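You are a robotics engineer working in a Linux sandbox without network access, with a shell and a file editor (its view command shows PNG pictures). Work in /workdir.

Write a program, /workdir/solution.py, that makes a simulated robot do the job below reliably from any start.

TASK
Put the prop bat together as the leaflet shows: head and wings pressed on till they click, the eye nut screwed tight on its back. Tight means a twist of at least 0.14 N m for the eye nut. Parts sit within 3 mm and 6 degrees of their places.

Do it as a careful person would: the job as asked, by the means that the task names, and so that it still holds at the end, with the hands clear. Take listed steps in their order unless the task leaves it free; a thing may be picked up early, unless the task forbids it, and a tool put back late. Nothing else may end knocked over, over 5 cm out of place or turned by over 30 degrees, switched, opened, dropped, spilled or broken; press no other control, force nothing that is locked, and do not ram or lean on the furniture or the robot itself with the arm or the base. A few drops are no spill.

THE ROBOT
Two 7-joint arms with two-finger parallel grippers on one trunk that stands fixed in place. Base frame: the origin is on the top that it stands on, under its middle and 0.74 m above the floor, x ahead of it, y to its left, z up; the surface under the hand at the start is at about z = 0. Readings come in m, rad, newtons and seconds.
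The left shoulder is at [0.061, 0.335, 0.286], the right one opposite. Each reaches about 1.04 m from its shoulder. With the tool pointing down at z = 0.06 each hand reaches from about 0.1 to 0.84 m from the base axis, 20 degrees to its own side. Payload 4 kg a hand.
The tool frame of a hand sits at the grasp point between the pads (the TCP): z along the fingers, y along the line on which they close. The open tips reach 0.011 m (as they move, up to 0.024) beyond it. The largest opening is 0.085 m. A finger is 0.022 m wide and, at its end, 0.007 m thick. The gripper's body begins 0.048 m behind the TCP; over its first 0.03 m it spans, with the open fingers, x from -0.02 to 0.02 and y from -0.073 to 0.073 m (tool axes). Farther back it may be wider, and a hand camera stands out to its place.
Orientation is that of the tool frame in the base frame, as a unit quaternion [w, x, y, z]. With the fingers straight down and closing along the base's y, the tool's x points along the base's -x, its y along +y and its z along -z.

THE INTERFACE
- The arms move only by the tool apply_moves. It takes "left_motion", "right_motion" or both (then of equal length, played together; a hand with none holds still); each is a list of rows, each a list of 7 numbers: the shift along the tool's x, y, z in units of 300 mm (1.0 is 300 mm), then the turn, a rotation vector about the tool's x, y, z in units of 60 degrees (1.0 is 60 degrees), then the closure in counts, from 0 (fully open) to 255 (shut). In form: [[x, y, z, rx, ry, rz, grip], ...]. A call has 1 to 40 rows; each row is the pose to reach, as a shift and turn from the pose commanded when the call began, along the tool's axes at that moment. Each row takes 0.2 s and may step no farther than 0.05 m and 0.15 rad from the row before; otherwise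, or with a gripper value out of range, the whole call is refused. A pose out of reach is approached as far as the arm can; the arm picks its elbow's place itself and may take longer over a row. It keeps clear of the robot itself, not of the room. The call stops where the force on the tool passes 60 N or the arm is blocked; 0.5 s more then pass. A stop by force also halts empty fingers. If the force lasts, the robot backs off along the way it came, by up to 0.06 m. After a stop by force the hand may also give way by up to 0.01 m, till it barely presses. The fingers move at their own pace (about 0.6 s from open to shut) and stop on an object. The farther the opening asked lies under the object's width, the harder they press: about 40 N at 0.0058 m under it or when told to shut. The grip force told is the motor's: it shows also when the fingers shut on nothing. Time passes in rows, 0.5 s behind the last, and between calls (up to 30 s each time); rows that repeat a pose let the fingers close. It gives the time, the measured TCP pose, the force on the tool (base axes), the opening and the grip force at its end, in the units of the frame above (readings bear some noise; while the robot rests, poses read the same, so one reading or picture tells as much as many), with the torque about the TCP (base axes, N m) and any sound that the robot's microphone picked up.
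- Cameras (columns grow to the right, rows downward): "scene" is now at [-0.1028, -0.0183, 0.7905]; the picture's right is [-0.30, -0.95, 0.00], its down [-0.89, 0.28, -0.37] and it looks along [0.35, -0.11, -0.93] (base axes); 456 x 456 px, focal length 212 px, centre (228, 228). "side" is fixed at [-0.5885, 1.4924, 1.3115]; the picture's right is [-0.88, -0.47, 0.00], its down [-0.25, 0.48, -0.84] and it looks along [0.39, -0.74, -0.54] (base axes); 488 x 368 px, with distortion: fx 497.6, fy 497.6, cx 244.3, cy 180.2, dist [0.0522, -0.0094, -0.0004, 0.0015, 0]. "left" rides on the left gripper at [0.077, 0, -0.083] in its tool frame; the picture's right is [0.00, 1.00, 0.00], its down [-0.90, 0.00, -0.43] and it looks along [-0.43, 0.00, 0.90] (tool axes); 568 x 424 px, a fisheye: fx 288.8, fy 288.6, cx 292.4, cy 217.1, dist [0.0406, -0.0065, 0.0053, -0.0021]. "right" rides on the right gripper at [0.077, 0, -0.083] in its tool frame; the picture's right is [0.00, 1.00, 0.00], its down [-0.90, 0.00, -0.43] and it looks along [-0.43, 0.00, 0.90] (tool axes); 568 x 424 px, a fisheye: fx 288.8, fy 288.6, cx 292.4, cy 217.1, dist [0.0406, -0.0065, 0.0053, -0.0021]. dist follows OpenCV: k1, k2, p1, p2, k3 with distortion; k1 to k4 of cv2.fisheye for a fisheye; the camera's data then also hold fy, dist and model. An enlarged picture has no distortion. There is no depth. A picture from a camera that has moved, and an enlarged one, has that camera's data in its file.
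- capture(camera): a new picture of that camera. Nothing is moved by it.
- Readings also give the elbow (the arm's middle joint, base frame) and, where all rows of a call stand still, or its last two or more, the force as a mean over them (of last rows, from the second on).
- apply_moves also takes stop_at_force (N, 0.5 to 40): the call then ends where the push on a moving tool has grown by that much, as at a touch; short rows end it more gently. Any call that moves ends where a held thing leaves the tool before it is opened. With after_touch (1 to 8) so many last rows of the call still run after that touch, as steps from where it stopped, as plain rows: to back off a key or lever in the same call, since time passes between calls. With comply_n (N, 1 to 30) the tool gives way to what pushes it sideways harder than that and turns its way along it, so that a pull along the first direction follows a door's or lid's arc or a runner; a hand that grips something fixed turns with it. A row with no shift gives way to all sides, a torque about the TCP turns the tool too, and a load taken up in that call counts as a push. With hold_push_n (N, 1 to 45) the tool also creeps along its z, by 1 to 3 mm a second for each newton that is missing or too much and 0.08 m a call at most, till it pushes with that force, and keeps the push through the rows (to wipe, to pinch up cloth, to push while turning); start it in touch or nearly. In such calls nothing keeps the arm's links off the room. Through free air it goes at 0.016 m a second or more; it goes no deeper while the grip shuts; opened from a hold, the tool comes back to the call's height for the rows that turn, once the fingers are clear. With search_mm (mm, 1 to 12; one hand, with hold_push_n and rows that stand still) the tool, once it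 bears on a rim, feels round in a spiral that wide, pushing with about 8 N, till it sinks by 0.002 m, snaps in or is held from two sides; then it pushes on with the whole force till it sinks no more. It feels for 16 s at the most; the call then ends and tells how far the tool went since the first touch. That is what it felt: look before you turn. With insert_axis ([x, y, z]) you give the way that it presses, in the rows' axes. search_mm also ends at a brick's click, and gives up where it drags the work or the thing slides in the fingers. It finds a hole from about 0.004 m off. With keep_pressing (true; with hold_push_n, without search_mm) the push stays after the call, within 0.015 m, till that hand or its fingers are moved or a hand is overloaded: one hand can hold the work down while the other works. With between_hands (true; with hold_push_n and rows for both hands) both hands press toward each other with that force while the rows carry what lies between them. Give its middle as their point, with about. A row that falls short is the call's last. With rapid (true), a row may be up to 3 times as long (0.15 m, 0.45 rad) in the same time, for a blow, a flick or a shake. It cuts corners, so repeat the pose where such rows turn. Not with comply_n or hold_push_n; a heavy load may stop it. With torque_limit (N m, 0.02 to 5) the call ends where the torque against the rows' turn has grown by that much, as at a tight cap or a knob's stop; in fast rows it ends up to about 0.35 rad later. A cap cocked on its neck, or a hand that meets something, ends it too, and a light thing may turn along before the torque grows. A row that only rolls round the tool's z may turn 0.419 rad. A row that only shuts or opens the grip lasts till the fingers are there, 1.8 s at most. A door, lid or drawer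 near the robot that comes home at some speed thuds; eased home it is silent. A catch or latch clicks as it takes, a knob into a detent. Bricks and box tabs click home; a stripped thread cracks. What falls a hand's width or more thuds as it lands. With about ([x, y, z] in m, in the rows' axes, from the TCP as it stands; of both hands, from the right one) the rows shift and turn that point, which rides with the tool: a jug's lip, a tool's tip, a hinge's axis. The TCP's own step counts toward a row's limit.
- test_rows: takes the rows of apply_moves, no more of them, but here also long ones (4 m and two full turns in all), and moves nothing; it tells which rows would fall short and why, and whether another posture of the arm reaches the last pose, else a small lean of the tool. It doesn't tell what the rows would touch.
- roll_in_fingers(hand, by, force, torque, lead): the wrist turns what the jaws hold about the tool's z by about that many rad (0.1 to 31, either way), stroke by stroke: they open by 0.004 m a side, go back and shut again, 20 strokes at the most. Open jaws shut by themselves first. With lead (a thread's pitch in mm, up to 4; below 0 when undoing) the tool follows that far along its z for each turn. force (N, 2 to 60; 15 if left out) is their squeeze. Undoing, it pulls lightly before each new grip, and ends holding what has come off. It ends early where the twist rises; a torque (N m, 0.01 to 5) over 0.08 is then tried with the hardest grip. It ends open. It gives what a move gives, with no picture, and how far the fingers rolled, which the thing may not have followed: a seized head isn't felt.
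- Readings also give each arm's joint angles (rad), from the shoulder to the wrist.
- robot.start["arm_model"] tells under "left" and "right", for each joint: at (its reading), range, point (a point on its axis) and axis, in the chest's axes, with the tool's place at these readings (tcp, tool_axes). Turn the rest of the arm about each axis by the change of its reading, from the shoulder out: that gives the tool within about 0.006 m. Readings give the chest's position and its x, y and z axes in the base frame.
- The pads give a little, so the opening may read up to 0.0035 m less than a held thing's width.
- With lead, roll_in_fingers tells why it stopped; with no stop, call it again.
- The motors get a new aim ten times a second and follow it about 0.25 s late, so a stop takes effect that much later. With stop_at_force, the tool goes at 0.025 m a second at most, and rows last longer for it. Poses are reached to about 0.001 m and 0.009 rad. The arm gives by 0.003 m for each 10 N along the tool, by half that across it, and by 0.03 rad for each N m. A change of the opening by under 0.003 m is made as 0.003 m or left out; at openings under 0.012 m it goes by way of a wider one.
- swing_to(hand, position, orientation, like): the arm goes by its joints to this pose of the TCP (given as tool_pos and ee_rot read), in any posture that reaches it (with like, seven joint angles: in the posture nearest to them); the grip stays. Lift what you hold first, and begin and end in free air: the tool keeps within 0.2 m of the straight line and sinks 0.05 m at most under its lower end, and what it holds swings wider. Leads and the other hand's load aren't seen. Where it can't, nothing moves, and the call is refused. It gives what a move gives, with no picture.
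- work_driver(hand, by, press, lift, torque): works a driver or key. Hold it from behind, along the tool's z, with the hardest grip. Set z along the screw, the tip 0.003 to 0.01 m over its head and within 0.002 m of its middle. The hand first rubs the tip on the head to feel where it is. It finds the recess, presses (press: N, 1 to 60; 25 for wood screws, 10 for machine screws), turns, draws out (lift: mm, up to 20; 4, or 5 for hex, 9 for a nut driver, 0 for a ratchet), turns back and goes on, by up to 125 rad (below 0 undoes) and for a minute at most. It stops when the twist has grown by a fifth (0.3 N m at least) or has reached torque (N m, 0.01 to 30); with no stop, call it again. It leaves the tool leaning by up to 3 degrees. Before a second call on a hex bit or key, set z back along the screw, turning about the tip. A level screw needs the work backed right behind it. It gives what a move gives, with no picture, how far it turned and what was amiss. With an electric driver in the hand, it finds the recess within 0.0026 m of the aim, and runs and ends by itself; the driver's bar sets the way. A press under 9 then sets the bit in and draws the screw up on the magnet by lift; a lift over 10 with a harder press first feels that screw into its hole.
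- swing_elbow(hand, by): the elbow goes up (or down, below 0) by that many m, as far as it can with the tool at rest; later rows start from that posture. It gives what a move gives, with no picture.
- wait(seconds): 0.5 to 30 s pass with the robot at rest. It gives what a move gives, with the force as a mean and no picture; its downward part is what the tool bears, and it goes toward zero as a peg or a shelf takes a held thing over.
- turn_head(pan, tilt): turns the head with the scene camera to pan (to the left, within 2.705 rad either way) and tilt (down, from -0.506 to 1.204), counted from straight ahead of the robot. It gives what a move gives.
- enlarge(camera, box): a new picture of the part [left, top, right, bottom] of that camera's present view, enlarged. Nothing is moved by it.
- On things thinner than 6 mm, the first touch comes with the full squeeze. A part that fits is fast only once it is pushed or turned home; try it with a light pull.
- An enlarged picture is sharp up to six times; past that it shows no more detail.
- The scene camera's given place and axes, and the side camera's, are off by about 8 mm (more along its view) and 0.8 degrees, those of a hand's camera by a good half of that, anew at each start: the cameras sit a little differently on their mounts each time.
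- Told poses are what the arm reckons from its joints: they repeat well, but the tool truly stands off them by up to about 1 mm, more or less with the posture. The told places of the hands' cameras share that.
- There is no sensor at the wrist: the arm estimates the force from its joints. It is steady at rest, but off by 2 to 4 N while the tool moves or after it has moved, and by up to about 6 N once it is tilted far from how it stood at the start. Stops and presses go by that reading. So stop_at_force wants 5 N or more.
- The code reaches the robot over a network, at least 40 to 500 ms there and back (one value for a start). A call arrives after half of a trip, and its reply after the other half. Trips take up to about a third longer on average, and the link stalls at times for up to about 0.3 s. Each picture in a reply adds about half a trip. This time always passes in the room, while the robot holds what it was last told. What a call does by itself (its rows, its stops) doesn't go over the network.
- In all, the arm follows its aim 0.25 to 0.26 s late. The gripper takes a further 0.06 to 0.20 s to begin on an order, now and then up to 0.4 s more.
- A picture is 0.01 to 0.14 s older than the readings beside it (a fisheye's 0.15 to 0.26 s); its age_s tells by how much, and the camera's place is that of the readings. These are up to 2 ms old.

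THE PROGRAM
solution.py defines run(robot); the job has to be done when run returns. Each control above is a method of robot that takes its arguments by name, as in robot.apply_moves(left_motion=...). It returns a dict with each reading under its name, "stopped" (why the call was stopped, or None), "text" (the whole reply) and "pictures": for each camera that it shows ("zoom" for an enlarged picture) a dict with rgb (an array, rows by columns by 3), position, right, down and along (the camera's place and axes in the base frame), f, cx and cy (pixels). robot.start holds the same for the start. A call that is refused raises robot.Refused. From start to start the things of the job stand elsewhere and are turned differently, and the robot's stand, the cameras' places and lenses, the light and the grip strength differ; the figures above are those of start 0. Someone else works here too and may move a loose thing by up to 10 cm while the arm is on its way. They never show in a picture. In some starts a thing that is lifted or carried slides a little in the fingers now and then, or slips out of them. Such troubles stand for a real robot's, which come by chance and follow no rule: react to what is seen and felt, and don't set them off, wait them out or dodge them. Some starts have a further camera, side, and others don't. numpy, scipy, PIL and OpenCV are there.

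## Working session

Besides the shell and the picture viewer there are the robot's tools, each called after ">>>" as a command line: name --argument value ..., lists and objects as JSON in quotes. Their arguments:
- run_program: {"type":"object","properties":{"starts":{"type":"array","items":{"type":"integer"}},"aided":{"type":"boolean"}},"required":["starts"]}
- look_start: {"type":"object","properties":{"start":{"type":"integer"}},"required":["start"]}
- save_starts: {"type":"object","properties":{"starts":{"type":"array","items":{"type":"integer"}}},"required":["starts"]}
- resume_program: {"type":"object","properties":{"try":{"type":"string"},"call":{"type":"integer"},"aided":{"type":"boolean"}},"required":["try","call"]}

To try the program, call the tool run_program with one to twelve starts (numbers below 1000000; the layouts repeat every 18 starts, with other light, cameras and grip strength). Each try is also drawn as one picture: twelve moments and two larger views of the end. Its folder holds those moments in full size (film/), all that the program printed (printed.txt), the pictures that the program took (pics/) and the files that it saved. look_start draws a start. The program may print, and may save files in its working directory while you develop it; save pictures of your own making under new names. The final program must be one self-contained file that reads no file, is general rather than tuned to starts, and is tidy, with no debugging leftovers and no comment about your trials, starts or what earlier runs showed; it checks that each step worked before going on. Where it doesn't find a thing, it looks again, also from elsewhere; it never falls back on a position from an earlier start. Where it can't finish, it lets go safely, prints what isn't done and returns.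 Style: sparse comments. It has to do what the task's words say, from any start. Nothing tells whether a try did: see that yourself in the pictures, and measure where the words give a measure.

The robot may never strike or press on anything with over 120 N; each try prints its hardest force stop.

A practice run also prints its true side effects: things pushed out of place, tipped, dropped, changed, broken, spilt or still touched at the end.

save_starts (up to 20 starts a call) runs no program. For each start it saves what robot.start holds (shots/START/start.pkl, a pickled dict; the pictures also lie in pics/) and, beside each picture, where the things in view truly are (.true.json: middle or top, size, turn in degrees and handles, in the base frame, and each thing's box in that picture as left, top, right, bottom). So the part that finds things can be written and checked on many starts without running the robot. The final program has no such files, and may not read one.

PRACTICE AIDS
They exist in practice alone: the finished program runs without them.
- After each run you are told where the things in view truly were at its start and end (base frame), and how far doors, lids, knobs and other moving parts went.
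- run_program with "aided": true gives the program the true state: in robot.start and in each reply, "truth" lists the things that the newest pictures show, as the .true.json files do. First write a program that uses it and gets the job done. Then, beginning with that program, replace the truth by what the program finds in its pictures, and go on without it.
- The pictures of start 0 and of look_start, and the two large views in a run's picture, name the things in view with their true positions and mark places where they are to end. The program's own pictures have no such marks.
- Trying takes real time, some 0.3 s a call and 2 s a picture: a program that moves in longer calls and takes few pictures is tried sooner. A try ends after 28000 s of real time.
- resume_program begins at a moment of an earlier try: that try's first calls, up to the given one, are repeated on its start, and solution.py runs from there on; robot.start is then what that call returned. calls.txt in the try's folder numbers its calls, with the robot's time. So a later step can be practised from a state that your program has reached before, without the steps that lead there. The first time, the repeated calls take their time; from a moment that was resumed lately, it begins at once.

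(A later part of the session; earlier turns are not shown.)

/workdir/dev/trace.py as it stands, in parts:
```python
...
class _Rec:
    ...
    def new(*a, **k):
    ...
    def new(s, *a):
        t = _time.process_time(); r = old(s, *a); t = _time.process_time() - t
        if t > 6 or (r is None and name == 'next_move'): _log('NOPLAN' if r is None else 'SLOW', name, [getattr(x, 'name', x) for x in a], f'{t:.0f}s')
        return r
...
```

```bash
cd /workdir && cat src/h_job.py
```

```text
# ---------------------------------------------------------------- the job

WIDE = (8, 8, 6, 4, 4, 2.5, 1.5, 1, 0.6, 0.6)
PEG = 9 * MM
THREAD, PITCH, TURN = 5.5 * MM, 1 * MM, 2 * np.pi
PRESS, PLAY, SLID = 3 * MM, 12 * DEG, 20 * DEG
STATIONS = [(1, -0.2), (1, 0.05), (1, -0.45), (1, -0.7), (0, -0.2), (0, 0.05), (0, 0.3), (0, 0.55)]


class Job:
    def __init__(self, robot):
        self.arms = [Arm(robot, side) for side in ('left', 'right')]
        self.parts = make_parts()
        self.body, self.nut = self.parts[0], self.parts[-1]
        self.planner = Planner(self.arms, self.parts)
        self.tight, self.turned, self.near = False, 0.0, -0.2

    def bring(self, arm, goal):
        """Brings the empty hand to a pose, with the other arm out of the way."""
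        obstacles = self.planner.obstacles()
        self.arms[arm is self.arms[0]].park(obstacles)
        arm.swing(goal if goal[2, 3] > arm.HIGH - MM else arm.above(goal), obstacles)
        if arm.count:
            arm.grip(arm.OPEN)
        if goal[2, 3] < arm.HIGH - MM:
            arm.travel(goal, obstacles)

    # Finding

    def apart_from(self, picture, *parts):
        for other in self.parts:
            if self.planner.where(other) is not None and other not in parts:
                picture = picture.without(other.shape, self.planner.where(other))
        return picture

    def group(self, part):
        return self.planner.bat() if part is self.body else [part]

    def sought(self, picture, part):
        """The picture with all other known things masked, and the shape to look for in it."""
        return self.apart_from(picture, *self.group(part)), self.bat_shape() if part is self.body else part.shape

    def examine(self, arm, part, guess):
        """Looks closely at where a loose part should lie. Gives its pose there and how well the picture bears it out."""
        points = (self.bat_shape() if part is self.body else part.shape).points
        picture, shape = self.sought(arm.look(carry(guess, points), 0.02), part)

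        def rated(found):
            merit = found.matched * (found.seen > 0.4) * spots_agree(picture, shape, found.pose)
            return Find(found.pose, merit if shape.dark else merit * stands_free(picture, shape, found.pose, arm.tint))

        def best_of(starts, doubt, *widths):
            return max((rated(fit([(picture, shape)], T, doubt, *widths)) for T in starts), key=lambda f: f.merit)

        resting, leaning = (10, 10, 0.5, part.wobble, part.wobble, 15), (10, 10, 3, 10, 10, 15)
        best = rated(best_fit(picture, shape, guess, resting, WIDE))
        if best.merit < part.likeness + 0.15:
            found = search(picture, shape, part.rests, shape.centre(guess), 0.025)
            starts = [f.pose for f in found if f.merit > 0.7 * max(f.merit for f in found)] or [guess]
            best = max(best, best_of(starts, resting), key=lambda f: f.merit)
            if best.merit < part.likeness + 0.1 and part is not self.body:
                other = best_of([guess, *starts], leaning, WIDE)
                best = other if other.merit > max(best.merit, part.likeness) + 0.12 else best
        return best

    def overview(self, arm):
        view = arm.capture()
        if arm.tint is None:
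            arm.tint = np.median(warmth(view)[20:220, 200:400])
        view.ground = bare_table(view, arm.tint)
        return view

    def pick_out(self, arm, view, part, places, rests):
        """Searches the view round these places and examines the likeliest finds on the open table."""
        picture, shape = self.sought(view, part)
        found = [max(search(picture, shape, rests, place, 0.12), key=lambda f: f.merit) for place in places]
        found = [f for f in found if f.merit > 0.6 and not self.planner.heights[cell_of(shape.centre(f.pose))]]
        for guess in sorted(found, key=lambda f: part.dismissals(f.pose) - f.merit)[:2]:
            if part.unsure():
                place, merit = self.examine(arm, part, guess.pose)
                if part.dismissals(place):
                    merit = min(merit, part.likeness + 0.001 * merit)
                if merit > (part.likeness if part.pose is None else part.merit):
                    part.pose, part.merit = place, merit

    def bat_shape(self):
        hulls = [h / MM for h in self.body.shape.hulls]
        added = [carry(p.seat, h) / MM for p in self.parts if p.mounted and p.push for h in p.shape.hulls]
        return Shape(hulls[:self.body.shape.shown] + added, pale=hulls[self.body.shape.shown:])

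    def scan(self, station, x=0.36, every_rest=False):
        """Takes a picture from above the table and looks in it for the parts whose place is not known."""
        arm, y = self.arms[station[0]], station[1]
        side = np.sign(arm.shoulder[1])
        try:
            self.bring(arm, flat(x, y, side * np.pi / 2, arm.HIGH) @ FINGERS_DOWN)
        except Setback as setback:
            print(setback)
            return None
        if not arm.calibrated:
            arm.calibrate()
        view = self.overview(arm)
        tiles = [np.array([a, y - side * b, 0]) for a in (0.13, 0.36, 0.55)[:2 + every_rest] for b in (-0.06, 0.15)]
        for part in self.parts:
            if part.unsure() and not part.mounted:
                self.pick_out(arm, view, part, tiles, part.rests if every_rest else part.rests[:part.usual])
        return view

    def find_missing(self, parts):
        """Looks from one station after another, then from a second row of them."""
        if any(part.pose is None for part in parts):
            for x in (0.36, 0.27):
                for station in sorted(STATIONS, key=lambda s: abs(s[1] + 0.1 * s[0] - 0.05 - self.near)):
                    self.scan(station, x, True)
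                    if all(part.pose is not None and not part.dismissals(part.pose) for part in parts):
                        return
                if all(part.pose is not None for part in parts):
                    return

    def lose(self, part):
        self.near = part.pose[1, 3]
        part.dismiss()

    def survey(self):
        for arm in self.arms:
            arm.rise(self.planner.obstacles())
        views = [view for view in map(self.scan, STATIONS) if view]
        self.find_missing(self.parts)
        for view in views:
            for part in self.parts:
                if part.pose is not None:
                    view.ground |= view.without(part.shape, part.pose, 10 * MM).hidden & ~view.hidden
        self.planner.map(*carve(views))

    # Handling

    def approach(self, arm, part, goal):
        """Brings the hand to where it sees the part, close to the goal, and finds the part anew."""
        hover = raised(goal, HOVER)
        upright = flat(*part.shape.centre(part.pose)[:2], yaw_of(hover @ link(2, np.pi / 2)) + np.pi / 2) @ FINGERS_DOWN
        choice = [hover] + [raised(upright, z) @ pose((-x, 0, 0)) for z in (0.1, 0.15, 0.22) for x in (0.03, -0.02)]
        self.bring(arm, self.viewpoint(arm, choice, self.planner.obstacles(), part.shape, part.pose))
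        seen = self.examine(arm, part, part.pose)
        if seen.merit < part.likeness:
            self.lose(part)
            raise Setback(f'the {part.name} is not where it was')
        part.pose, part.merit = seen

    def take(self, part, arm, grasp):
        """Picks the part up, unless it turns out to lie otherwise than planned for."""
        planned = part.pose
        self.approach(arm, part, planned @ grasp.pose)
        goal = part.pose @ grasp.pose
        shift, turn = apart(planned @ grasp.pose, goal)
        if shift > 12 * MM or turn > 15 * DEG:
            return False
        lowest = carry(goal, pad_points(grasp.width))[:, 2].min()
        arm.grip(grasp.opening)
        arm.travel(backed_off(goal, 0.04), self.planner.obstacles([part]))
        arm.move(backed_off(goal, 0.005), 0.01, stop_at_force=15)
        arm.settle(backed_off(goal, 0.005))
        if lowest < 1.5 * MM:
            arm.move(raised(goal, 0.5 * MM - lowest))
            stretch = (tip_reach(arm.gap) - tip_reach(grasp.width)) * goal[2, 2]
            goal = raised(arm.touch_down(7 * MM), stretch + 0.3 * MM)
        arm.move(goal)
        arm.grip(0)
        if abs(arm.gap - grasp.width) > 3.5 * MM + 0.05 * grasp.width:
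            self.let_go(arm, grasp)
            raise Setback(f'the {part.name} was not gripped well')
        held = inv(arm.pose) @ part.pose
        part.held = pose((0, -(held @ grasp.pose)[1, 3], 0)) @ held
        return True

    def drag(self, part, arm, tool, shift):
        """Pulls the part a little way along the table under the shut fingers."""
        planned = part.shape.centre(part.pose)
        self.approach(arm, part, tool)
        height = carry(part.pose, part.shape.points)[:, 2].max() + 5 * MM
        arm.grip(0)
        arm.travel(pose(np.r_[part.shape.centre(part.pose)[:2], height] - planned) @ tool, self.planner.obstacles([part]))
        arm.touch_down(height)
        for step in (-2 * MM * UP, shift, 0.04 * UP):
            arm.nudge(step)
        part.pose = pose(shift) @ part.pose

    def let_go(self, arm, grasp):
        arm.grip(grasp.opening)
        arm.move(backed_off(arm.pose, 0.05))

    def look_in_hand(self, arm, part):
        """Finds where the part sits in the fingers now."""
        tool = arm.pose
        picture = self.apart_from(arm.look(carry(tool @ part.held, part.rim)), *self.group(part))
        pivot = tool @ pose((0, 0, tip_reach(arm.gap) - 5 * MM))
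        best = fit([(picture, part.shape)], tool @ part.held, part.play, pivot=pivot)
        for turn in (0, 15, -15, 30, -30, 50, -50, 70, -70):
            if best.matched < 0.75:
                guess = pivot @ pose(turn=(0, turn * DEG, 0)) @ inv(pivot) @ tool @ part.held
                other = fit([(picture, part.shape)], guess, (5, 0.3, 5, 2, 10, 2), WIDE, pivot)
                best = other if other.matched > best.matched + 0.1 else best
        if best.matched > 0.6:
            part.held = inv(tool) @ best.pose

    def carry_to(self, arm, part, goal):
        if carry(arm.pose @ part.held, part.rim)[:, 2].min() < 0.015:
            arm.move(raised(arm.pose, 0.01 if part is self.body else 0.025))
        group = self.group(part)
        rim = np.vstack([carry(other.seat, other.rim) for other in group]) if part is self.body else part.rim
        arm.travel(goal, self.planner.obstacles(group), carry(part.held, rim))

    def set_down(self, arm, part, grasp, target):
        self.carry_to(arm, part, raised(target @ inv(part.held), 0.012 if part is self.body else 0.03))
        before = part.held
        self.look_in_hand(arm, part)
        if apart(before, part.held)[1] > SLID:
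            target = part.laid(target @ inv(before) @ part.held)
        goal = target @ inv(part.held)
        goal = raised(goal, max(0, MM - carry(goal, pad_points(grasp.width))[:, 2].min()))
        try:
            arm.move(raised(goal, 0.006), stop_at_force=12)
            arm.settle(raised(goal, 0.006))
            arm.move(raised(goal, -0.5 * MM), 0.003)
        except Setback as setback:
            print(setback)
        part.pose = target
        self.let_go(arm, grasp)

    def viewpoint(self, arm, choice, obstacles, shape, place, load=None):
        """The tool pose from which the shape shows best, and with it the part that the hand holds."""
        def merit(T):
            gap = arm.gap if load else arm.OPEN
            picture = Picture(arm.lens, T @ arm.camera).without(fingers(gap), T)
            cost = 2 * apart(T, choice[0])[0] + 0.5 * arm.strain(T) + obstacles.hand_cost(T, gap)
            if not load:
                return 4 * in_view(picture, shape, place) - cost
            carried = load.shape, T @ load.held
            seen = min(in_view(self.apart_from(picture, self.body, load).without(*carried), shape, place), 0.6)
            return 2 * (seen + in_view(picture.without(shape, place), *carried)) - cost - obstacles.cost(
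                carried[1], load.rim, 10 * MM)

        return max(choice, key=merit)

    def fit_bat(self, picture, guess):
        """Finds the whole bat near the guess, then goes by the body alone: the parts on it have some play."""
        doubt = (10, 10, 0.3, 0.2, 0.2, 10)
        whole = best_fit(picture, self.bat_shape(), guess, doubt, WIDE)
        for part in self.parts[1:]:
            if part.mounted:
                picture = picture.without(part.shape, whole.pose @ part.seat)
        body = fit([(picture, self.body.shape)], raised(whole.pose, -whole.pose[2, 3]), doubt, WIDE[5:])
        if whole.matched < 0.45 or max(whole.matched, body.matched) < 0.7:
            self.body.doubted = True
            raise Setback('the bat is not where it was')
        self.body.pose = body.pose if body.matched > 0.7 and body.seen > 0.15 else whole.pose

    def line_up(self, arm, part, grasp, seat):
        """Holds the part just over its peg or stud. Gives the tool pose at which it will be home."""
        def home():
            return seats(part, self.body.pose)[seat] @ inv(part.held)

        choice = [raised(home() @ pose((x, y, 0)), 0.06) for x in (0, -0.06, 0.06) for y in (0, -0.06, 0.06)]
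        self.carry_to(arm, part, self.viewpoint(
            arm, choice, self.planner.obstacles([part]), self.body.shape, self.body.pose, part))
        self.look_in_hand(arm, part)
        if apart(part.held, inv(grasp.pose))[1] > SLID:
            raise Setback(f'the {part.name} has turned in the fingers')
        picture = arm.look(carry(self.body.pose, self.bat_shape().points)).without(part.shape, arm.pose @ part.held)
        self.fit_bat(self.apart_from(picture, part, *self.planner.bat()), self.body.pose)
        arm.move(raised(home(), 0.05))
        arm.move(raised(home(), PEG + 4 * MM), stop_at_force=15)
        arm.settle(raised(home(), PEG + 4 * MM))
        return home()

    def slip_on(self, arm, home):
        """Dabs round the peg till the socket slides halfway onto it. Gives the position commanded then, or None."""
        def dab(offset):
            arm.settle(pose(offset) @ raised(home, PEG + 4 * MM))
            aim = np.r_[arm.pose[:2, 3], home[2, 3] + PEG / 2]
            arm.nudge(aim - arm.pose[:3, 3])
            return aim

        lattice = sorted(box(range(-2, 3), range(-2, 3), [0]), key=lambda p: norm(p * [1.1, 1, 0]))[:21]
        offsets, left = 1.4 * MM * np.array(lattice) @ self.body.pose[:3, :3].T, []
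        for offset in offsets:
            aim = dab(offset)
            left.append(arm.pose[2, 3] - aim[2])
            if left[-1] < 2.6 * MM:
                return aim
            arm.nudge((left[-1] + 4 * MM) * UP)
        return dab(offsets[np.argmin(left)]) if min(left) < np.median(left) - MM else None

    def press_on(self, arm, part, grasp):
        arm.clicked, wedged = False, False
        for _ in range(4):
            if wedged:
                arm.settle(raised(self.body.pose @ part.seat @ grasp.pose, 3 * MM))
                arm.grip(0)
            aim = arm.pose[:3, 3] if wedged else self.slip_on(arm, self.line_up(arm, part, grasp, 0))
            if aim is not None:
                arm.press(aim, part.push, 0.022)
            if arm.clicked:
                part.mounted = True
                return self.let_go(arm, grasp)
            arm.nudge(0.025 * UP)
            wedged = arm.reading('force')[2] < -4.5  # the bat's weight hangs on the part
            if wedged:
                arm.nudge(-0.025 * UP)
                arm.grip(grasp.opening)
        raise Setback(f'the {part.name} did not click')

    def twist(self, arm, held, angle):
        """Turns the hand clockwise about the nut. Gives the angle by which the whole bat turned along."""
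        axis, stud = flat(*(arm.pose @ held)[:2, 3], 0), self.body.pose @ self.nut.seat
        angles = np.linspace(0, angle, int(angle / 0.12) + 2)
        arm.follow([axis @ flat(0, 0, -a, -PITCH * a / TURN) @ inv(axis) @ arm.pose for a in [*angles[1:], angle]])
        picture, bat = self.sought(arm.capture(), self.body)
        for along in np.arange(0, angle + DEG, 5 * DEG):
            found = fit([(picture, bat)], stud @ flat(0, 0, -along) @ inv(self.nut.seat), (3, 3, 0.5, 0.2, 0.2, 10),
                        WIDE, stud)
            if found.matched > 0.6:
                along, self.body.pose = wrap(yaw_of(stud) - yaw_of(found.pose)), found.pose
                self.turned += angle - along
                return along
        self.body.doubted = True
        raise Setback('the bat is not where it was')

    def on_stud(self, heading):
        """The nut's pose after the turns made so far."""
        x, y, z = (self.body.pose @ self.nut.seat)[:3, 3]
        return flat(x, y, heading, z + max(THREAD - PITCH * self.turned / TURN, 0))

    def screw_on(self, arm, grasp, seat):
        home = self.line_up(arm, self.nut, grasp, seat)
        held = self.nut.held
        arm.move(raised(home, THREAD + 2 * MM))
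        arm.touch_down(6 * MM)
        self.nut.mounted, self.turned = True, 0.0
        arm.nudge(-PRESS * UP)
        self.twist(arm, held, TURN / 4)
        arm.nudge(PRESS * UP)
        if not arm.held_fast():
            self.nut.mounted = False
            arm.move(raised(arm.pose, 0.03))
            raise Setback('the thread of the eye nut did not catch')
        self.tighten(arm, grasp, yaw_of(home @ held), TURN / 4)

    def tighten(self, arm, grasp, heading, left=TURN / 2):
        """Half a turn at a time from this heading. Slack fingers, which do not drag the bat about, spin the nut down;
        the last turn is made gripping and pressing."""
        held = inv(grasp.pose)
        for _ in range(18):
            if self.turned < (THREAD / PITCH - 0.3) * TURN:
                arm.grip(grasp.width + 5 * MM)
                self.twist(arm, held, left + PLAY)
                self.turned -= PLAY
            elif self.draw_tight(arm, grasp):
                self.tight = True
                return self.let_go(arm, grasp)
            arm.grip(0.04)
            back = [self.on_stud(heading - angle) @ grasp.pose for angle in np.linspace(TURN / 2, 0, 5)]
            arm.follow(paced([arm.pose, *back[1:]], 0.01, 0.14))
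            arm.settle(back[-1])
            left = TURN / 2
        raise Setback('the eye nut did not come tight')

    def draw_tight(self, arm, grasp):
        """Pressed down, the bat stays put against about twice the twist asked for: the nut is tight once it turns along."""
        arm.grip(0)
        if abs(arm.gap - grasp.width) > 2.5 * MM:
            raise Setback('the eye nut does not sit on the stud')
        arm.nudge(-PRESS * UP)
        follows = [0.0]
        while len(follows) <= 18 and sum(follows[-2:]) < 13 * DEG:
            follows.append(self.twist(arm, inv(grasp.pose), 10 * DEG))
        arm.nudge(PRESS * UP)
        return sum(follows[-2:]) >= 13 * DEG

    def view_bat(self):
        """Brings the handier arm over the bat and finds it anew. Gives the picture, or None if it is gone."""
        obstacles, stud = self.planner.obstacles(), (self.body.pose @ self.nut.seat)[:3, 3]
        choice = [flat(*stud[:2], yaw_of(self.body.pose) + yaw, z) @ FINGERS_DOWN @ pose((-0.04, 0, 0))
                  for z in (0.2, 0.26) for yaw in (np.pi, 0, np.pi / 2, -np.pi / 2)]
        arm = min(self.arms, key=lambda a: min(a.strain(T) for T in choice) + 0.5 * a.parked)
        self.bring(arm, self.viewpoint(arm, choice, obstacles, self.bat_shape(), self.body.pose))
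        picture = self.sought(arm.look(carry(self.body.pose, self.bat_shape().points)), self.body)[0]
        self.fit_bat(picture, self.body.pose)
        return picture

    def nut_heading(self, picture):
        """How the nut stands on the stud, or None if it is not there."""
        found = max((fit([(picture, self.nut.shape)], self.on_stud(heading), (1, 1, 1.5, 0.2, 0.2, 10), WIDE[5:])
                     for heading in np.arange(0, 180, 12) * DEG), key=lambda f: f.matched)
        return yaw_of(found.pose) if found.matched > 0.55 else None

    def go_on_tightening(self):
        nut = self.nut
        heading = self.nut_heading(self.view_bat())
        if heading is None:
            nut.mounted, nut.pose = False, None
            return
        costs = mount_costs(self.arms, nut, self.body.pose, self.planner.obstacles(self.planner.bat()))
        off = wrap(2 * (heading - np.array([yaw_of(T) for T in seats(nut, self.body.pose)]))) / 2
        seat, k, g = np.unravel_index((np.minimum(costs, 50) + 100 * abs(off)[:, None, None] ** 2).argmin(), costs.shape)
        arm, grasp, heading = self.arms[k], nut.grasps[g], yaw_of(seats(nut, self.body.pose)[seat]) + off[seat]
        goal = self.on_stud(heading) @ grasp.pose
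        self.bring(arm, raised(goal, HOVER))
        arm.grip(0.04)
        try:
            arm.move(goal, stop_at_force=15)
            self.tighten(arm, grasp, heading)
        except Setback:
            self.let_go(arm, grasp)
            raise

    def step(self, move):
        part, arm, grasp = move[:3]
        if not self.take(part, arm, grasp):
            return
        source = arm.pose
        try:
            if move.seat is None:
                self.set_down(arm, part, grasp, move.place)
            elif part.push:
                self.press_on(arm, part, grasp)
            else:
                self.screw_on(arm, grasp, move.seat)
        except Exception:
            self.empty_hand(arm, part, grasp, source)
            raise

    def empty_hand(self, arm, part, grasp, source):
        """After a setback: what the hand still holds goes back to where it came from, or else straight down."""
        if not part.mounted and arm.holding():
            try:
                return self.set_down(arm, part, grasp, part.laid(source @ part.held))
            except Setback:
                if arm.holding():
                    height = carry(arm.pose @ part.held, part.rim)[:, 2].min()
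                    arm.apply(arm.rows(paced([arm.pose, raised(arm.pose, -height)], 0.02, 0.1)), stop_at_force=8)
        if not part.mounted:
            part.pose, self.near = None, arm.pose[1, 3]
        self.let_go(arm, grasp)

    def done(self, part):
        return part.mounted and (self.tight or part is not self.nut)

    def free(self, part):
        """For a part that no grasp reaches: opens the fingers less, then looks again, then drags it out."""
        if part.grasps[0].opening > part.grasps[0].width + 6 * MM:
            part.grasps = [grasp._replace(opening=grasp.width + 5 * MM) for grasp in part.grasps]
        elif not part.dismissals(part.pose):
            self.lose(part)
        else:
            way = self.planner.drag_move(part)
            if way is None:
                return False
            self.drag(part, *way)
        return True

    def advance(self, part, ahead):
        """Does the next thing that the part needs, first making room for the bat. False if nothing is left to do."""
        if self.tight:
            self.view_bat()
        move = self.planner.body_move()
        if move is None and part.mounted:
            if self.done(part):
                return False
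            self.go_on_tightening()
            return True
        move = move or self.planner.next_move(part, ahead) or self.planner.body_move(part)
        if ahead and (move is None or move.seat is not None):
            return False
        if move is None:
            return self.free(part)
        try:
            self.step(move)
        except Setback:
            move.part.mishaps[self.arms.index(move.arm), [grasp is move.grasp for grasp in move.part.grasps]] += 1
            raise
        return True

    def work_on(self, part, ahead=False):
        """Fits the part, or with `ahead` only lays it ready."""
        for _ in range(24):
            if self.body.doubted:
                self.body.doubted = False
                self.lose(self.body)
            needed = [self.body] if part.mounted else [self.body, part]
            self.find_missing(needed)
            try:
                if any(other.pose is None for other in needed) or not self.advance(part, ahead):
                    return
            except Setback as setback:
                print(setback)

    def assemble(self):
        self.survey()
        for part in self.parts[1:]:
            self.work_on(part, ahead=True)
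        for part in self.parts[1:]:
            self.work_on(part)
            if not self.done(part):
                return

    def clear_hands(self):
        for arm in self.arms:
            try:
                arm.park(self.planner.obstacles())
            except Setback as setback:
                print(setback)


def backed_off(T, distance):
    """The pose from which the fingers come to T: up, within the plane of the pads."""
    return pose(distance * unit(UP - T[2, 1] * T[:3, 1])) @ T


def run(robot):
    job = Job(robot)
    try:
        job.assemble()
    except Exception as trouble:
        print('Stopped:', repr(trouble))
    job.clear_hands()
    undone = [part.name for part in job.parts[1:] if not job.done(part)]
    print('Not done: ' + ', '.join(undone) if undone else 'The bat is assembled.')
```

```bash
cd /workdir && cat dev/trace.py dev/x_test1.py dev/ed.py dev/sm.py dev/tr.sh dev/fv.py dev/pl.py dev/res.py; ls runs/030_start7 runs/030_start7/pics | head -150
```

```text
# ---- development only: tracing
import pickle as _pk, time as _time, traceback as _tb, zlib as _zl
np.set_printoptions(precision=1, suppress=True, linewidth=220)
_F = open('trace.txt', 'w'); _G = open('moves.txt', 'w'); _S = dict(n=0, depth=0, truth={}, pic=0, fits=[], job=None)
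_NM = {'body':'bat body','head':'bat head','left wing':'left bat wing','right wing':'right bat wing','eye nut':'eye nut'}
_MID = {'head':[5.3,0,24.7],'eye nut':[0,0,18.7],'body':[-1.6,0,42],'left wing':[-4.3,63.5,7.7],'right wing':[-4.3,-63.5,7.7]}
def _log(*a): print(f"{_S['n']:4d}", ' ' * _S['depth'], *a, file=_F, flush=True)
class _Rec:
    def __init__(s, r): s.__dict__['r'] = r
    def __getattr__(s, n):
        v = getattr(s.r, n)
        if n in ('start', 'Refused'): return v
        def f(**kw):
            _S['n'] += 1
            try: o = v(**kw)
            except s.r.Refused as e: _log('REFUSED', n, str(e)[:200]); raise
            if n in ('capture', 'enlarge'):
                _S['pic'] += 1; _S['truth'] = {t['name']: t for t in o.get('truth') or []}
            elif n == 'test_rows':
                if 'every row' not in o['text']:
                    a = _S['job'].arms['right_motion' in kw]; r = np.array(list(kw.values())[0][-1])
                    _log('TEST', o['text'][:260].replace('\n', ' '), a.reading('joint angles'), a.joints(a.pose), a.joints(a.pose @ pose(r[:3] * 0.3, r[3:6] * 60 * DEG)))
            else:
                x = [l for l in o['text'].split('\n') if 'heard' in l or 'out of reach' in l]
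                for sd in ('left', 'right'):
                    if sd + '_motion' in kw or kw.get('hand') == sd:
                        print(_S['n'], n[:5], sd[0], len(kw.get(sd + '_motion', [])), 'p', np.array(o[sd + '_tool_pos']) / MM, 'F', np.array(o[sd + '_force']), 'T', np.array(o[sd + '_torque']) * 10,
                              'gap', round(o[sd + '_finger_gap'] / MM, 1), 'q', np.array(o[sd + '_joint angles']), file=_G, flush=True)
                if o['stopped'] or x: _log('EVENT', n, str(o['stopped'])[:150], x, [round(o[k + '_finger_gap'] / MM, 1) for k in ('left', 'right')])
            return o
        return f
def _err(name, T):
    t = _S['truth'].get(_NM[name])
    if not t or T is None: return ''
    c = carry(T, np.array([_MID[name]]) * MM)[0]
    return f"err {(c - t['centre']) / MM} yaw {wrap(yaw_of(T) - t['yaw'] * DEG) / DEG:.1f} tilt {np.arccos(np.clip(T[2,2],-1,1)) / DEG:.1f}/{t['tilt']}"
def _p(T): return 'None' if T is None else f'{T[:3,3] / MM} y{yaw_of(T) / DEG:.0f} t{np.arccos(np.clip(T[2,2],-1,1)) / DEG:.0f}'
def _wrap(cls, name, before=None, after=None):
    old = getattr(cls, name)
    def new(*a, **k):
        if before: _log(name, before(*a, **k))
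        _S['depth'] += 1
        try: r = old(*a, **k)
        except Setback as e:
            _S['depth'] -= 1
            if not hasattr(e, 'told'): e.told = 1; _log('SETBACK in', name, e)
            raise
        _S['depth'] -= 1
        if after: _log(name, '->', after(r, *a, **k))
        return r
    setattr(cls, name, new)
_fit = fit
def fit(sights, T, doubt, *a, **k):
    r = _fit(sights, T, doubt, *a, **k); _S['last'] = r
    _S.setdefault('q', []).append(f'{r.matched:.2f}/{r.seen:.2f}')
    p, sh = sights[0]
    _S['fits'].append(dict(n=_S['n'], pic=_S['pic'], camera=p.camera, hidden=_zl.compress(np.packbits(p.hidden).tobytes()), guess=T, doubt=doubt, args=a, kw=k, result=tuple(r),
                           lens={x: y for x, y in p.data.items() if x != 'rgb'}, uv=outline(p, sh, r.pose)[1].astype(np.float16), points=len(sh.points), truth=_S['truth']))
    _S.setdefault('rgb', {}).setdefault(_S['pic'], cv2.imencode('.png', p.data['rgb'])[1]) if len(sights) == 1 else None
    return r
def _q():
    q = _S.pop('q', []); return f"pic {_S['pic']} q " + ' '.join(q)
def _st(arm): return f"z {arm.pose[2,3] / MM:.1f} F {arm.reading('force')} gap {arm.gap / MM:.1f} g {float(arm.reading('gripper_force')):.0f}"
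_wrap(Job, "scan", lambda s, st, *a: (st, a))
_wrap(Arm, 'calibrate', None, lambda r, s: f'{s.calibrated} {_q()}')
_wrap(Job, 'examine', None, lambda r, s, arm, part, guess, *a: f'{part.name} {r.merit:.2f} {_p(r.pose)} {_q()} {_err(part.name, r.pose)}')
_wrap(Job, 'step', lambda s, m: f"{m.part.name} {m.arm.side} g{[g is m.grasp for g in m.part.grasps].index(True)} " + (f'seat {m.seat}' if m.seat is not None else '> ' + _p(m.place)))
_wrap(Arm, 'held_fast', None, lambda r, s: r)
_wrap(Job, 'nut_heading', None, lambda r, s, p: f'{r} {_q()}')
_wrap(Job, 'take', None, lambda r, s, part, arm, g: 'None' if not r else f"{_st(arm)} off {(part.held @ g.pose)[:3,3] / MM} {turn_of(part.held @ g.pose) / DEG} q3 {arm.reading('joint angles')[2]:.1f}")
_lih = Job.look_in_hand
def _ih(s, arm, part):
    held = part.held; _S.pop('q', 0); _lih(s, arm, part); r = part.held
    c = pose((0, 0, tip_reach(arm.gap) - 5 * MM)); D = inv(c) @ r @ inv(held) @ c
    _log('in_hand ->', f'{_q()} moved {D[:3,3] / MM} {turn_of(D) / DEG} {_err(part.name, arm.pose @ r)} gap {arm.gap / MM:.1f}')
Job.look_in_hand = _ih
_wrap(Job, 'line_up', None, lambda r, s, arm, part, g, seat: f"{_q()} body {_err('body', s.body.pose)} off {(arm.pose[:3,3] - r[:3,3]) / MM} home z {r[2,3] / MM:.1f} {_st(arm)}")
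_wrap(Job, 'slip_on', None, lambda r, s, arm, home: f'off {(arm.pose[:3,3] - home[:3,3]) / MM}')
_wrap(Arm, 'nudge', None, lambda r, s, shift, *a, **k: f'{np.asarray(shift) / MM} {_st(s)}')
_wrap(Job, 'twist', None, lambda r, s, arm, held, a: f"{a / DEG:.0f} along {r / DEG:.1f} sum {s.turned / TURN:.2f} {_q()} {_st(arm)} Tz {arm.reading('torque')[2]:.2f} " + ' '.join(f"{n[:3]} {t['yaw']} {np.array(t['centre']) / MM}" for n, t in _S['truth'].items() if n in ('eye nut', 'bat body')))
for _n in ('travel', 'follow', 'swing', 'rise'): _wrap(Arm, _n)
def _timed(name):
    old = getattr(Planner, name)
    def new(s, *a):
        t = _time.process_time(); r = old(s, *a); t = _time.process_time() - t
        if t > 6 or (r is None and name == 'next_move'): _log('NOPLAN' if r is None else 'SLOW', name, [getattr(x, 'name', x) for x in a], f'{t:.0f}s')
        return r
    setattr(Planner, name, new)
_timed('next_move'); _timed('body_move')
_wrap(Arm, 'touch_down', None, lambda r, s, *a, **k: f'pads at {carry(r, pad_points(s.gap))[:, 2].min() / MM:.1f}')
_wrap(Job, 'press_on'); _wrap(Job, 'screw_on')
_wrap(Job, 'lose', lambda s, p: p.name); _wrap(Job, 'free', lambda s, p: p.name); _wrap(Job, 'drag', lambda s, p, a, t, sh: f'{p.name} {a.side} {_p(t)} {sh / MM}')
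def _vb(r, s):
    T = s.body.pose; own = with_robot(np.zeros(CELLS), [a.shoulder for a in s.arms]); q = _q()
    P = np.vstack([carry(T @ p.seat, p.shape.points) for p in s.parts[1:4]])
    gap = min((norm(P[:, :2] - a.shoulder[:2], axis=1).min() - 0.047) for a in s.arms)
    return f"{_p(T)} {q} base gap {gap / MM:.0f} mast {(norm(P[:, :2], axis=1).min() - 0.049) / MM:.0f} {_err('body', T)}" + (f' nut {s.nut_heading(r)}' if s.tight else '')
_wrap(Job, 'view_bat', None, _vb)
_asm = Job.assemble
def _as(s):
    try: _asm(s)
    except Exception: _log('Error', _tb.format_exc()); raise
Job.assemble = _as
def _snap(s):
    return dict(arms=[{k: (dict(v, rgb=np.zeros_like(v['rgb'])) if k == 'lens' else {a: b for a, b in v.items() if a.startswith(('left', 'right'))} if k == 'state' else v) for k, v in a.__dict__.items() if k != 'robot'} for a in s.arms],
                parts=[dict(pose=p.pose, merit=p.merit, mounted=p.mounted, mishaps=p.mishaps.copy()) for p in s.parts], heights=s.planner.heights, floor=s.planner.floor)
_step = Job.step
def _stp(s, *a):
    _S.setdefault('snaps', {})[_S['n']] = _zl.compress(_pk.dumps(_snap(s))); _pk.dump(_S['snaps'], open('snaps.pkl', 'wb')); return _step(s, *a)
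Job.step = _stp
_RESUME = None
def _restore(s, r):
    import base64
    d = _pk.loads(_zl.decompress(base64.b64decode(_RESUME)))
    s.arms = [Arm.__new__(Arm) for _ in range(2)]
    for a, v in zip(s.arms, d['arms']): a.__dict__.update(v); a.robot = r
    s.parts = make_parts(); s.body, s.nut = s.parts[0], s.parts[-1]; s.tight = False; s.turned = 0.0; s.near = -0.2
    for p, v in zip(s.parts, d['parts']): p.__dict__.update(v)
    s.planner = Planner(s.arms, s.parts); s.planner.heights, s.planner.floor = d['heights'], d['floor']; s.survey = lambda: None
_init = Job.__init__
def _i(s, r): (_restore if _RESUME else _init)(s, r); _S['job'] = s
Job.__init__ = _i
_run = run
def run(robot):
    t0 = _time.process_time()
    try: _run(_Rec(robot))
    except Exception: _log(_tb.format_exc()); print(_tb.format_exc()[-400:])
    j = _S['job']; _log('END', [(p.name, p.mounted) for p in j.parts[1:]], j.tight, f"cpu {_time.process_time() - t0:.0f} pics {_S['pic']}")
    _pk.dump(dict(fits=_S['fits'], rgb=_S.get('rgb'), heights=j.planner.heights.astype(np.float16), floor=j.planner.floor), open('fits.pkl', 'wb'))

# forced drags and wedges
_work = Job.work_on
def _w(s, part, ahead=False):
    if ahead:
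        try: s.drag(part, *s.planner.drag_move(part))
        except Setback as e: _log('drag setback', e)
    _work(s, part, ahead)
Job.work_on = _w
_press, _nud = Arm.press, Arm.nudge
def _pr(s, aim, force, reach):
    _S['weak'] = not _S.get('weak')
    _log('PRESS weak', _S['weak']); _press(s, aim, 9 if _S['weak'] else force, reach)
def _nu(s, shift):
    if abs(abs(shift[2]) - 0.025) < 1e-9: s.state[s.side + '_force'] = [0, 0, -6]
    else: _nud(s, shift)
Arm.press, Arm.nudge = _pr, _nu
_scr = Job.screw_on
def _stop(s, *a): raise RuntimeError('test ends')
Job.screw_on = _stop
def sub(f,a,b,n=1):
    f=f if '/' in f else __import__('glob').glob(f'/workdir/src/{f}_*.py')[0]
    s=open(f).read(); assert s.count(a)>=1,(f,a); open(f,'w').write(s.replace(a,b) if n==0 else s.replace(a,b,n))
def between(f,a,b,new):
    f=f if '/' in f else __import__('glob').glob(f'/workdir/src/{f}_*.py')[0]
    s=open(f).read(); i=s.index(a); j=s.index(b,i+1) if b else len(s); open(f,'w').write(s[:i]+new+s[j:])
# summary of a run: sm.py run [pattern]
import sys,glob,re
pat=re.compile(sys.argv[2] if len(sys.argv)>2 else 'SETBACK|NOPLAN|REFUSED|END|Error|EVENT.*(force|block|reach|thud|crack|left the)')
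for d in sorted(glob.glob(f'/workdir/runs/{int(sys.argv[1]):03d}_start*'),key=lambda d:int(d.split('start')[1])):
    print('##',d.split('/')[-1])
    try: L=open(d+'/trace.txt').read().split('\n')
    except Exception as e: print(e); continue
    last=None;k=0
    for l in L:
        if pat.search(l):
            key=re.sub(r'^\s*\d+\s+','',l)
            if key==last: continue
            last=key;k+=1
            if k<=int(sys.argv[3] if len(sys.argv)>3 else 8) or 'END' in l: print(re.sub(r' +',' ',l)[:230].replace("[('head', True), ('left wing', True), ('right wing', True), ('eye nut', True)]",'ALL'))
#!/bin/bash
# tr.sh run start from to [exclude]
awk -v a=$3 -v b=$4 '$1>=a && $1<=b' /workdir/runs/$(printf %03d $1)_start$2/trace.txt | grep -vE "${5:-twist|nudge|touch_down|calib}" | sed -E 's/  */ /g; s/ q( [0-9.]+\/[0-9.]+){4,}/ q.../; s/; the commanded.*//' | cut -c1-${W:-190}
# usage: fv.py run start fitidx... | 'pic:a,b'
import sys,pickle,zlib
from ns import *
def loadfits(run,start='*'):
    d=glob.glob(f'/workdir/runs/{int(run):03d}_start{start}')[0]
    return pickle.load(open(d+'/fits.pkl','rb'))
def getpic(D,f):
    rgb=cv2.imdecode(D['rgb'][f['pic']],1)
    p=Picture(dict(f['lens'],rgb=rgb),f['camera'])
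    p.hidden=np.unpackbits(np.frombuffer(zlib.decompress(f['hidden']),np.uint8))[:rgb.shape[0]*rgb.shape[1]].reshape(rgb.shape[:2])>0
    return p
def show(D,f):
    p=getpic(D,f); im=p.data['rgb'].copy()
    edge=p.hidden^ndimage.binary_erosion(p.hidden); im[edge]=(0,120,255)
    for u in f['uv'].astype(float):
        x,y=np.round(u).astype(int)
        if 0<=y<im.shape[0] and 0<=x<im.shape[1]: im[y:y+2,x:x+2]=(255,0,0) if p.hidden[y,x] else (0,255,0)
    return im
if __name__=='__main__':
    D=loadfits(sys.argv[1],sys.argv[2]); pics=[int(a) for a in sys.argv[3].split(',')]
    fs=[]
    for n in pics:
        c=[f for f in D['fits'] if f['pic']==n]
        fs+= c if len(sys.argv)>4 else [max(c,key=lambda f:f['result'][1])]
    sheet([show(D,f) for f in fs],min(3,len(fs)),size=440,tags=[f"p{f['pic']} {f['result'][1]:.2f}/{f['result'][2]:.2f}" for f in fs])
# offline planner state from a snapshot
import pickle,zlib,glob,time
from ns import *
np.set_printoptions(precision=2,suppress=True,linewidth=200)
def state(run,start,call=None):
    d=glob.glob(f'/workdir/runs/{int(run):03d}_start{start}')[0]
    S=pickle.load(open(d+'/snaps.pkl','rb'))
    if call is None: print(list(S)); call=list(S)[-1]
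    d=pickle.loads(zlib.decompress(S[call]))
    arms=[Arm.__new__(Arm) for _ in range(2)]
    for a,v in zip(arms,d['arms']): a.__dict__.update(v)
    parts=make_parts()
    for p,v in zip(parts,d['parts']):
        p.pose,p.mounted=v['pose'],v['mounted']
        if v['mishaps'].shape==p.mishaps.shape: p.mishaps=v['mishaps']
    P=Planner(arms,parts); P.heights,P.floor=d['heights'],d['floor']
    return P
def tell(m):
    if m is None: return 'None'
    return f"{m.part.name} {m.arm.side} g{[g is m.grasp for g in m.part.grasps].index(True)} "+(f'seat {m.seat}' if m.seat is not None else f'> {m.place[:3,3]} up {m.place[2,:3]} yaw {yaw_of(m.place)/DEG:.0f}')
# res.py run start call [extra.py]: builds a solution.py that goes on from the state saved at that call
import sys,glob,pickle,base64,subprocess
subprocess.run(['/workdir/dev/build.sh'])
d=glob.glob(f'/workdir/runs/{int(sys.argv[1]):03d}_start{sys.argv[2]}')[0]
S=pickle.load(open(d+'/snaps.pkl','rb')); print(list(S))
with open('/workdir/solution.py','a') as f:
    f.write(f'\n_RESUME = {base64.b64encode(S[int(sys.argv[3])])!r}\n')
    if len(sys.argv)>4: f.write(open(sys.argv[4]).read())
runs/030_start7:
calls.txt
film
film.png
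fits.pkl
moves.txt
pics
printed.txt
snaps.pkl
solution.py
trace.txt

runs/030_start7/pics:
000_left.json
000_left.png
000_right.json
000_right.png
000_scene.json
000_scene.png
000_side.json
000_side.png
009_zoom.json
009_zoom.png
012_zoom.json
012_zoom.png
013_zoom.json
013_zoom.png
014_right.json
014_right.png
016_zoom.json
016_zoom.png
017_zoom.json
017_zoom.png
018_zoom.json
018_zoom.png
019_zoom.json
019_zoom.png
024_right.json
024_right.png
025_zoom.json
025_zoom.png
031_right.json
031_right.png
036_right.json
036_right.png
042_zoom.json
042_zoom.png
045_zoom.json
045_zoom.png
046_zoom.json
046_zoom.png
047_left.json
047_left.png
053_left.json
053_left.png
057_left.json
057_left.png
062_left.json
062_left.png
071_zoom.json
071_zoom.png
106_zoom.json
106_zoom.png
124_zoom.json
124_zoom.png
142_zoom.json
142_zoom.png
151_zoom.json
151_zoom.png
166_zoom.json
166_zoom.png
182_zoom.json
182_zoom.png
221_zoom.json
221_zoom.png
258_zoom.json
258_zoom.png
291_zoom.json
291_zoom.png
298_right.json
298_right.png
304_left.json
304_left.png
305_zoom.json
305_zoom.png
313_zoom.json
313_zoom.png
337_zoom.json
337_zoom.png
353_zoom.json
353_zoom.png
370_zoom.json
370_zoom.png
371_zoom.json
371_zoom.png
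473_right.json
473_right.png
479_left.json
479_left.png
483_left.json
483_left.png
489_right.json
489_right.png
493_right.json
493_right.png
499_left.json
499_left.png
504_right.json
504_right.png
510_left.json
510_left.png
515_right.json
515_right.png
521_left.json
521_left.png
525_left.json
525_left.png
531_right.json
531_right.png
535_right.json
535_right.png
541_left.json
541_left.png
546_right.json
546_right.png
551_left.json
551_left.png
```

```bash
cd /workdir && cat runs/030_start7/trace.txt | cut -c1-220 | tail -90
```

```text
 265  step eye nut right g3 > [150. 140.   0.] y-90 t0
 272    examine -> eye nut 0.75 [298.9  58.1   9.7] y174 t102 pic 33 q 0.75/1.00 0.58/1.00 0.73/1.00 0.76/1.00 0.76/1.00 err [ 0.8  1.3 -0.2] yaw -1.9 tilt 101.9/102
 284     nudge -> [-0. -0. -1.] z 25.6 F [-3.6  2.2  1.8] gap 42.4 g 0
 285     nudge -> [-0. -0. -1.] z 24.3 F [-3.3  1.8  2.3] gap 42.4 g 0
 286     nudge -> [-0. -0. -1.] z 24.0 F [-3.2  3.1  5. ] gap 42.4 g 0
 287     nudge -> [0.  0.  0.6] z 24.1 F [-3.4  1.3  3.3] gap 42.4 g 0
 287    touch_down -> pads at -0.1
 290   take -> z 25.2 F [-3.2  1.7  2.4] gap 28.8 g 31 off [-1.   0.  -0.2] [0.3 0.1 0.2] q3 0.1
 295   in_hand -> pic 34 q 0.88/0.76 moved [-0.3 -0.1  0.4] [-1.9  0.4 -0.1] err [-0.3  0.4 -0.2] yaw 4.2 tilt 1.2/0 gap 28.8
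 301  step head left g1 seat 0
 310    examine -> head 1.00 [350.3  19.9   0.8] y61 t1 pic 35 q 1.00/1.00 err [ 0.  -0.3  0.4] yaw 0.8 tilt 0.7/0
 322   take -> z 38.0 F [ 1.  -0.9 -1.1] gap 37.2 g 31 off [-0.2  0.  -0.3] [-0.2 -0.1 -0.2] q3 -0.1
 327     in_hand -> pic 36 q 1.00/0.79 moved [-0.2 -0.1  0.5] [-0.4 -0.1  0.2] err [ 0.4  0.4 -0.6] yaw 0.7 tilt 0.3/0 gap 37.2
 334    line_up -> pic 37 q 0.98/0.99 0.98/0.99 body err [-0.6  0.1  0.6] yaw -0.0 tilt 0.1/0 off [-0.8 -0.6 13.6] home z 90.3 z 103.9 F [ 0.4  0.1 -2.6] gap 37.2 g 31
 339     nudge -> [ 0.   0.  -8.3] z 97.0 F [ 1.3 -0.4  2.1] gap 37.2 g 31
 339    slip_on -> off [ 0.2 -0.5  6.7]
 339    PRESS weak True
 340    nudge -> [-0.7  0.1 -1.5] z 96.5 F [ 1.9 -0.5  4.1] gap 37.2 g 30
 341    nudge -> [-0.1  0.2 -1.5] z 96.2 F [ 1.9 -0.2  5.8] gap 37.2 g 31
 342    nudge -> [-0.1  0.2 -1.5] z 95.8 F [1.4 0.4 6.8] gap 37.2 g 31
 343    nudge -> [-0.1  0.1 -1.5] z 95.5 F [ 1.5  1.  10. ] gap 37.2 g 30
 344    nudge -> [ 0.5 -1.1  6.7] z 95.5 F [ 1.4 -0.8 -2. ] gap 37.2 g 31
 352    PRESS weak False
 353    nudge -> [-0.1  0.2 -1.5] z 93.6 F [ 0.2 -3.5  2.8] gap 28.3 g 30
 354    nudge -> [-0.2  0.3 -1.5] z 93.6 F [ 0.1 -2.7  5.2] gap 28.3 g 31
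 355    nudge -> [-0.2  0.3 -1.5] z 93.6 F [-0.3 -2.2  6.8] gap 28.3 g 30
 356    nudge -> [-0.1  0.2 -1.5] z 93.5 F [-0.5 -2.8  9.9] gap 28.3 g 31
 357    nudge -> [-0.2  0.4 -1.5] z 93.5 F [ 0.3 -2.3 11.4] gap 28.3 g 31
 358    nudge -> [-0.1  0.2 -1.5] z 93.4 F [-0.1 -1.8 13.9] gap 28.3 g 30
 359    nudge -> [-0.2  0.3 -1.5] z 93.2 F [-0.2 -1.1 15.7] gap 28.3 g 31
 360    nudge -> [-0.1  0.2 -1.5] z 93.0 F [-0.7 -2.7 18.8] gap 28.3 g 30
 361    nudge -> [-0.2  0.4 -1.5] z 92.6 F [-0.1 -2.3 20.4] gap 28.3 g 30
 362    nudge -> [-0.1  0.2 -1.5] z 92.2 F [-1.9 -0.4 24.1] gap 28.3 g 30
 363    nudge -> [-0.3  0.4 -1.5] z 92.1 F [-1.8 -1.6 25.8] gap 28.3 g 30
 364    nudge -> [-0.1  0.2 -1.5] z 91.8 F [-2.  -1.1 27.3] gap 28.3 g 30
 365    nudge -> [-0.1  0.2 -1.5] z 91.0 F [-3.4  0.3 29.7] gap 28.3 g 30
 366    nudge -> [-0.2  0.3 -1.5] z 90.0 F [-4.8  0.9 31. ] gap 28.3 g 31
 367    nudge -> [-0.9 -3.  17.3] z 90.4 F [-1.1 -0.4  4.5] gap 28.3 g 30
 375    PRESS weak True
 376    nudge -> [-0.1  0.2 -1.5] z 91.4 F [ 0.6  0.4 -1.1] gap 6.1 g 30
 377    nudge -> [ 0.  -0.1 -1.5] z 89.2 F [ 1.4  1.  -0.8] gap 6.1 g 29
 378    nudge -> [-0.   0.  -1.5] z 88.0 F [ 1.2  1.5 -0.4] gap 6.1 g 30
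 379    nudge -> [-0.   0.  -1.5] z 86.2 F [1.3 1.  0.1] gap 6.1 g 30
 380    nudge -> [-0.   0.1 -1.5] z 85.1 F [ 1.5  0.8 -0.2] gap 6.1 g 30
 381    nudge -> [ 0.  -0.  -1.5] z 83.3 F [ 2.1  0.9 -0.4] gap 6.1 g 30
 382    nudge -> [ 0.  -0.  -1.5] z 82.2 F [ 2.2  1.2 -0.5] gap 6.1 g 29
 383    nudge -> [ 0.  -0.  -1.5] z 80.0 F [1.5 1.4 0. ] gap 6.1 g 29
 384    nudge -> [-0.   0.1 -1.5] z 78.9 F [ 1.4  0.7 -0.2] gap 6.1 g 29
 385    nudge -> [ 0.  -0.  -1.5] z 77.8 F [ 1.2 -0.5  0.2] gap 6.1 g 29
 386    nudge -> [-0.   0.1 -1.5] z 75.4 F [ 1.5 -0.6  0.6] gap 6.1 g 30
 387    nudge -> [-0.   0.1 -1.5] z 74.0 F [ 1.4 -0.8 -0.3] gap 6.1 g 29
 388    nudge -> [ 0.1 -0.1 -1.5] z 72.9 F [1.3 0.4 0.1] gap 6.1 g 29
 389    nudge -> [-0.   0.1 -1.5] z 71.4 F [ 0.6  0.7 -0.2] gap 6.1 g 29
 390    nudge -> [ 0.  -0.  -1.5] z 69.4 F [0.5 0.7 0.9] gap 6.1 g 30
 391    nudge -> [ 0.4 -0.2 -0.4] z 69.6 F [0.6 0.7 0.8] gap 6.1 g 30
 397    PRESS weak False
 398    nudge -> [ 0.1 -0.2 -1.5] z 91.9 F [ 0.3  1.1 -2.2] gap 0.0 g 24
 399    nudge -> [-0.1  0.2 -1.5] z 89.8 F [1.4 0.9 0.2] gap 0.0 g 23
 400    nudge -> [-0.2  0.3 -1.5] z 88.9 F [ 1.2  1.1 -0.3] gap 0.0 g 23
 401    nudge -> [ 0.  -0.1 -1.5] z 87.4 F [2.2 0.  0.4] gap 0.0 g 24
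 402    nudge -> [-0.   0.1 -1.5] z 85.4 F [ 1.5 -0.2  1.3] gap 0.0 g 23
 403    nudge -> [-0.1  0.1 -1.5] z 84.4 F [ 1.8 -0.7 -0.5] gap 0.0 g 24
 404    nudge -> [ 0.1 -0.2 -1.5] z 82.3 F [ 1.1 -0.7  0. ] gap 0.0 g 23
 405    nudge -> [-0.   0.1 -1.5] z 81.6 F [ 2.1 -0.6 -1. ] gap 0.0 g 23
 406    nudge -> [ 0.1 -0.1 -1.5] z 79.6 F [ 1.4 -0.7  0.2] gap 0.0 g 23
 407    nudge -> [-0.1  0.1 -1.5] z 78.4 F [ 1.4 -0.6 -0.1] gap 0.0 g 23
 408    nudge -> [ 0.  -0.  -1.5] z 76.3 F [ 1.4 -1.7  0.1] gap 0.0 g 23
 409    nudge -> [-0.   0.  -1.5] z 75.3 F [ 1.9 -2.1  0.7] gap 0.0 g 23
 410    nudge -> [-0.   0.1 -1.5] z 73.4 F [ 1.7 -1.8 -0.4] gap 0.0 g 24
 411    nudge -> [ 0.1 -0.1 -1.5] z 72.2 F [ 1.6 -0.7 -1. ] gap 0.0 g 23
 412    nudge -> [ 0.  -0.1 -1.5] z 70.3 F [ 1.9 -0.9 -0.8] gap 0.0 g 23
 413    nudge -> [-0.1 -0.1 -0.4] z 70.4 F [ 2.  -1.  -0.6] gap 0.0 g 23
 415   SETBACK in press_on the head did not click
 419  scan ((1, -0.2), (0.36, True))
 426  scan ((0, -0.2), (0.36, True))
 431  scan ((0, 0.05), (0.36, True))
 435  scan ((1, -0.45), (0.36, True))
 440  scan ((1, 0.05), (0.36, True))
 444  scan ((0, 0.3), (0.36, True))
 449  scan ((1, -0.7), (0.36, True))
 454  scan ((0, 0.55), (0.36, True))
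 459  scan ((1, -0.2), (0.27, True))
 464  scan ((0, -0.2), (0.27, True))
 469  scan ((0, 0.05), (0.27, True))
 473  scan ((1, -0.45), (0.27, True))
 478  scan ((1, 0.05), (0.27, True))
 482  scan ((0, 0.3), (0.27, True))
 487  scan ((1, -0.7), (0.27, True))
 492  scan ((0, 0.55), (0.27, True))
 498  END [('head', False), ('left wing', False), ('right wing', False), ('eye nut', False)] False cpu 213 pics 53
```

```bash
cd /workdir && python - <<'E'
from PIL import Image
ims=[Image.open(f'runs/030_start7/pics/{n}.png').convert('RGB') for n in ('473_right','479_left','483_left','493_right')]
W=Image.new('RGB',(568*2,424*2))
for k,i in enumerate(ims): W.paste(i,((k%2)*568,(k//2)*424))
W.save('/tmp/a.png')
E
```

```text
(no output)
```

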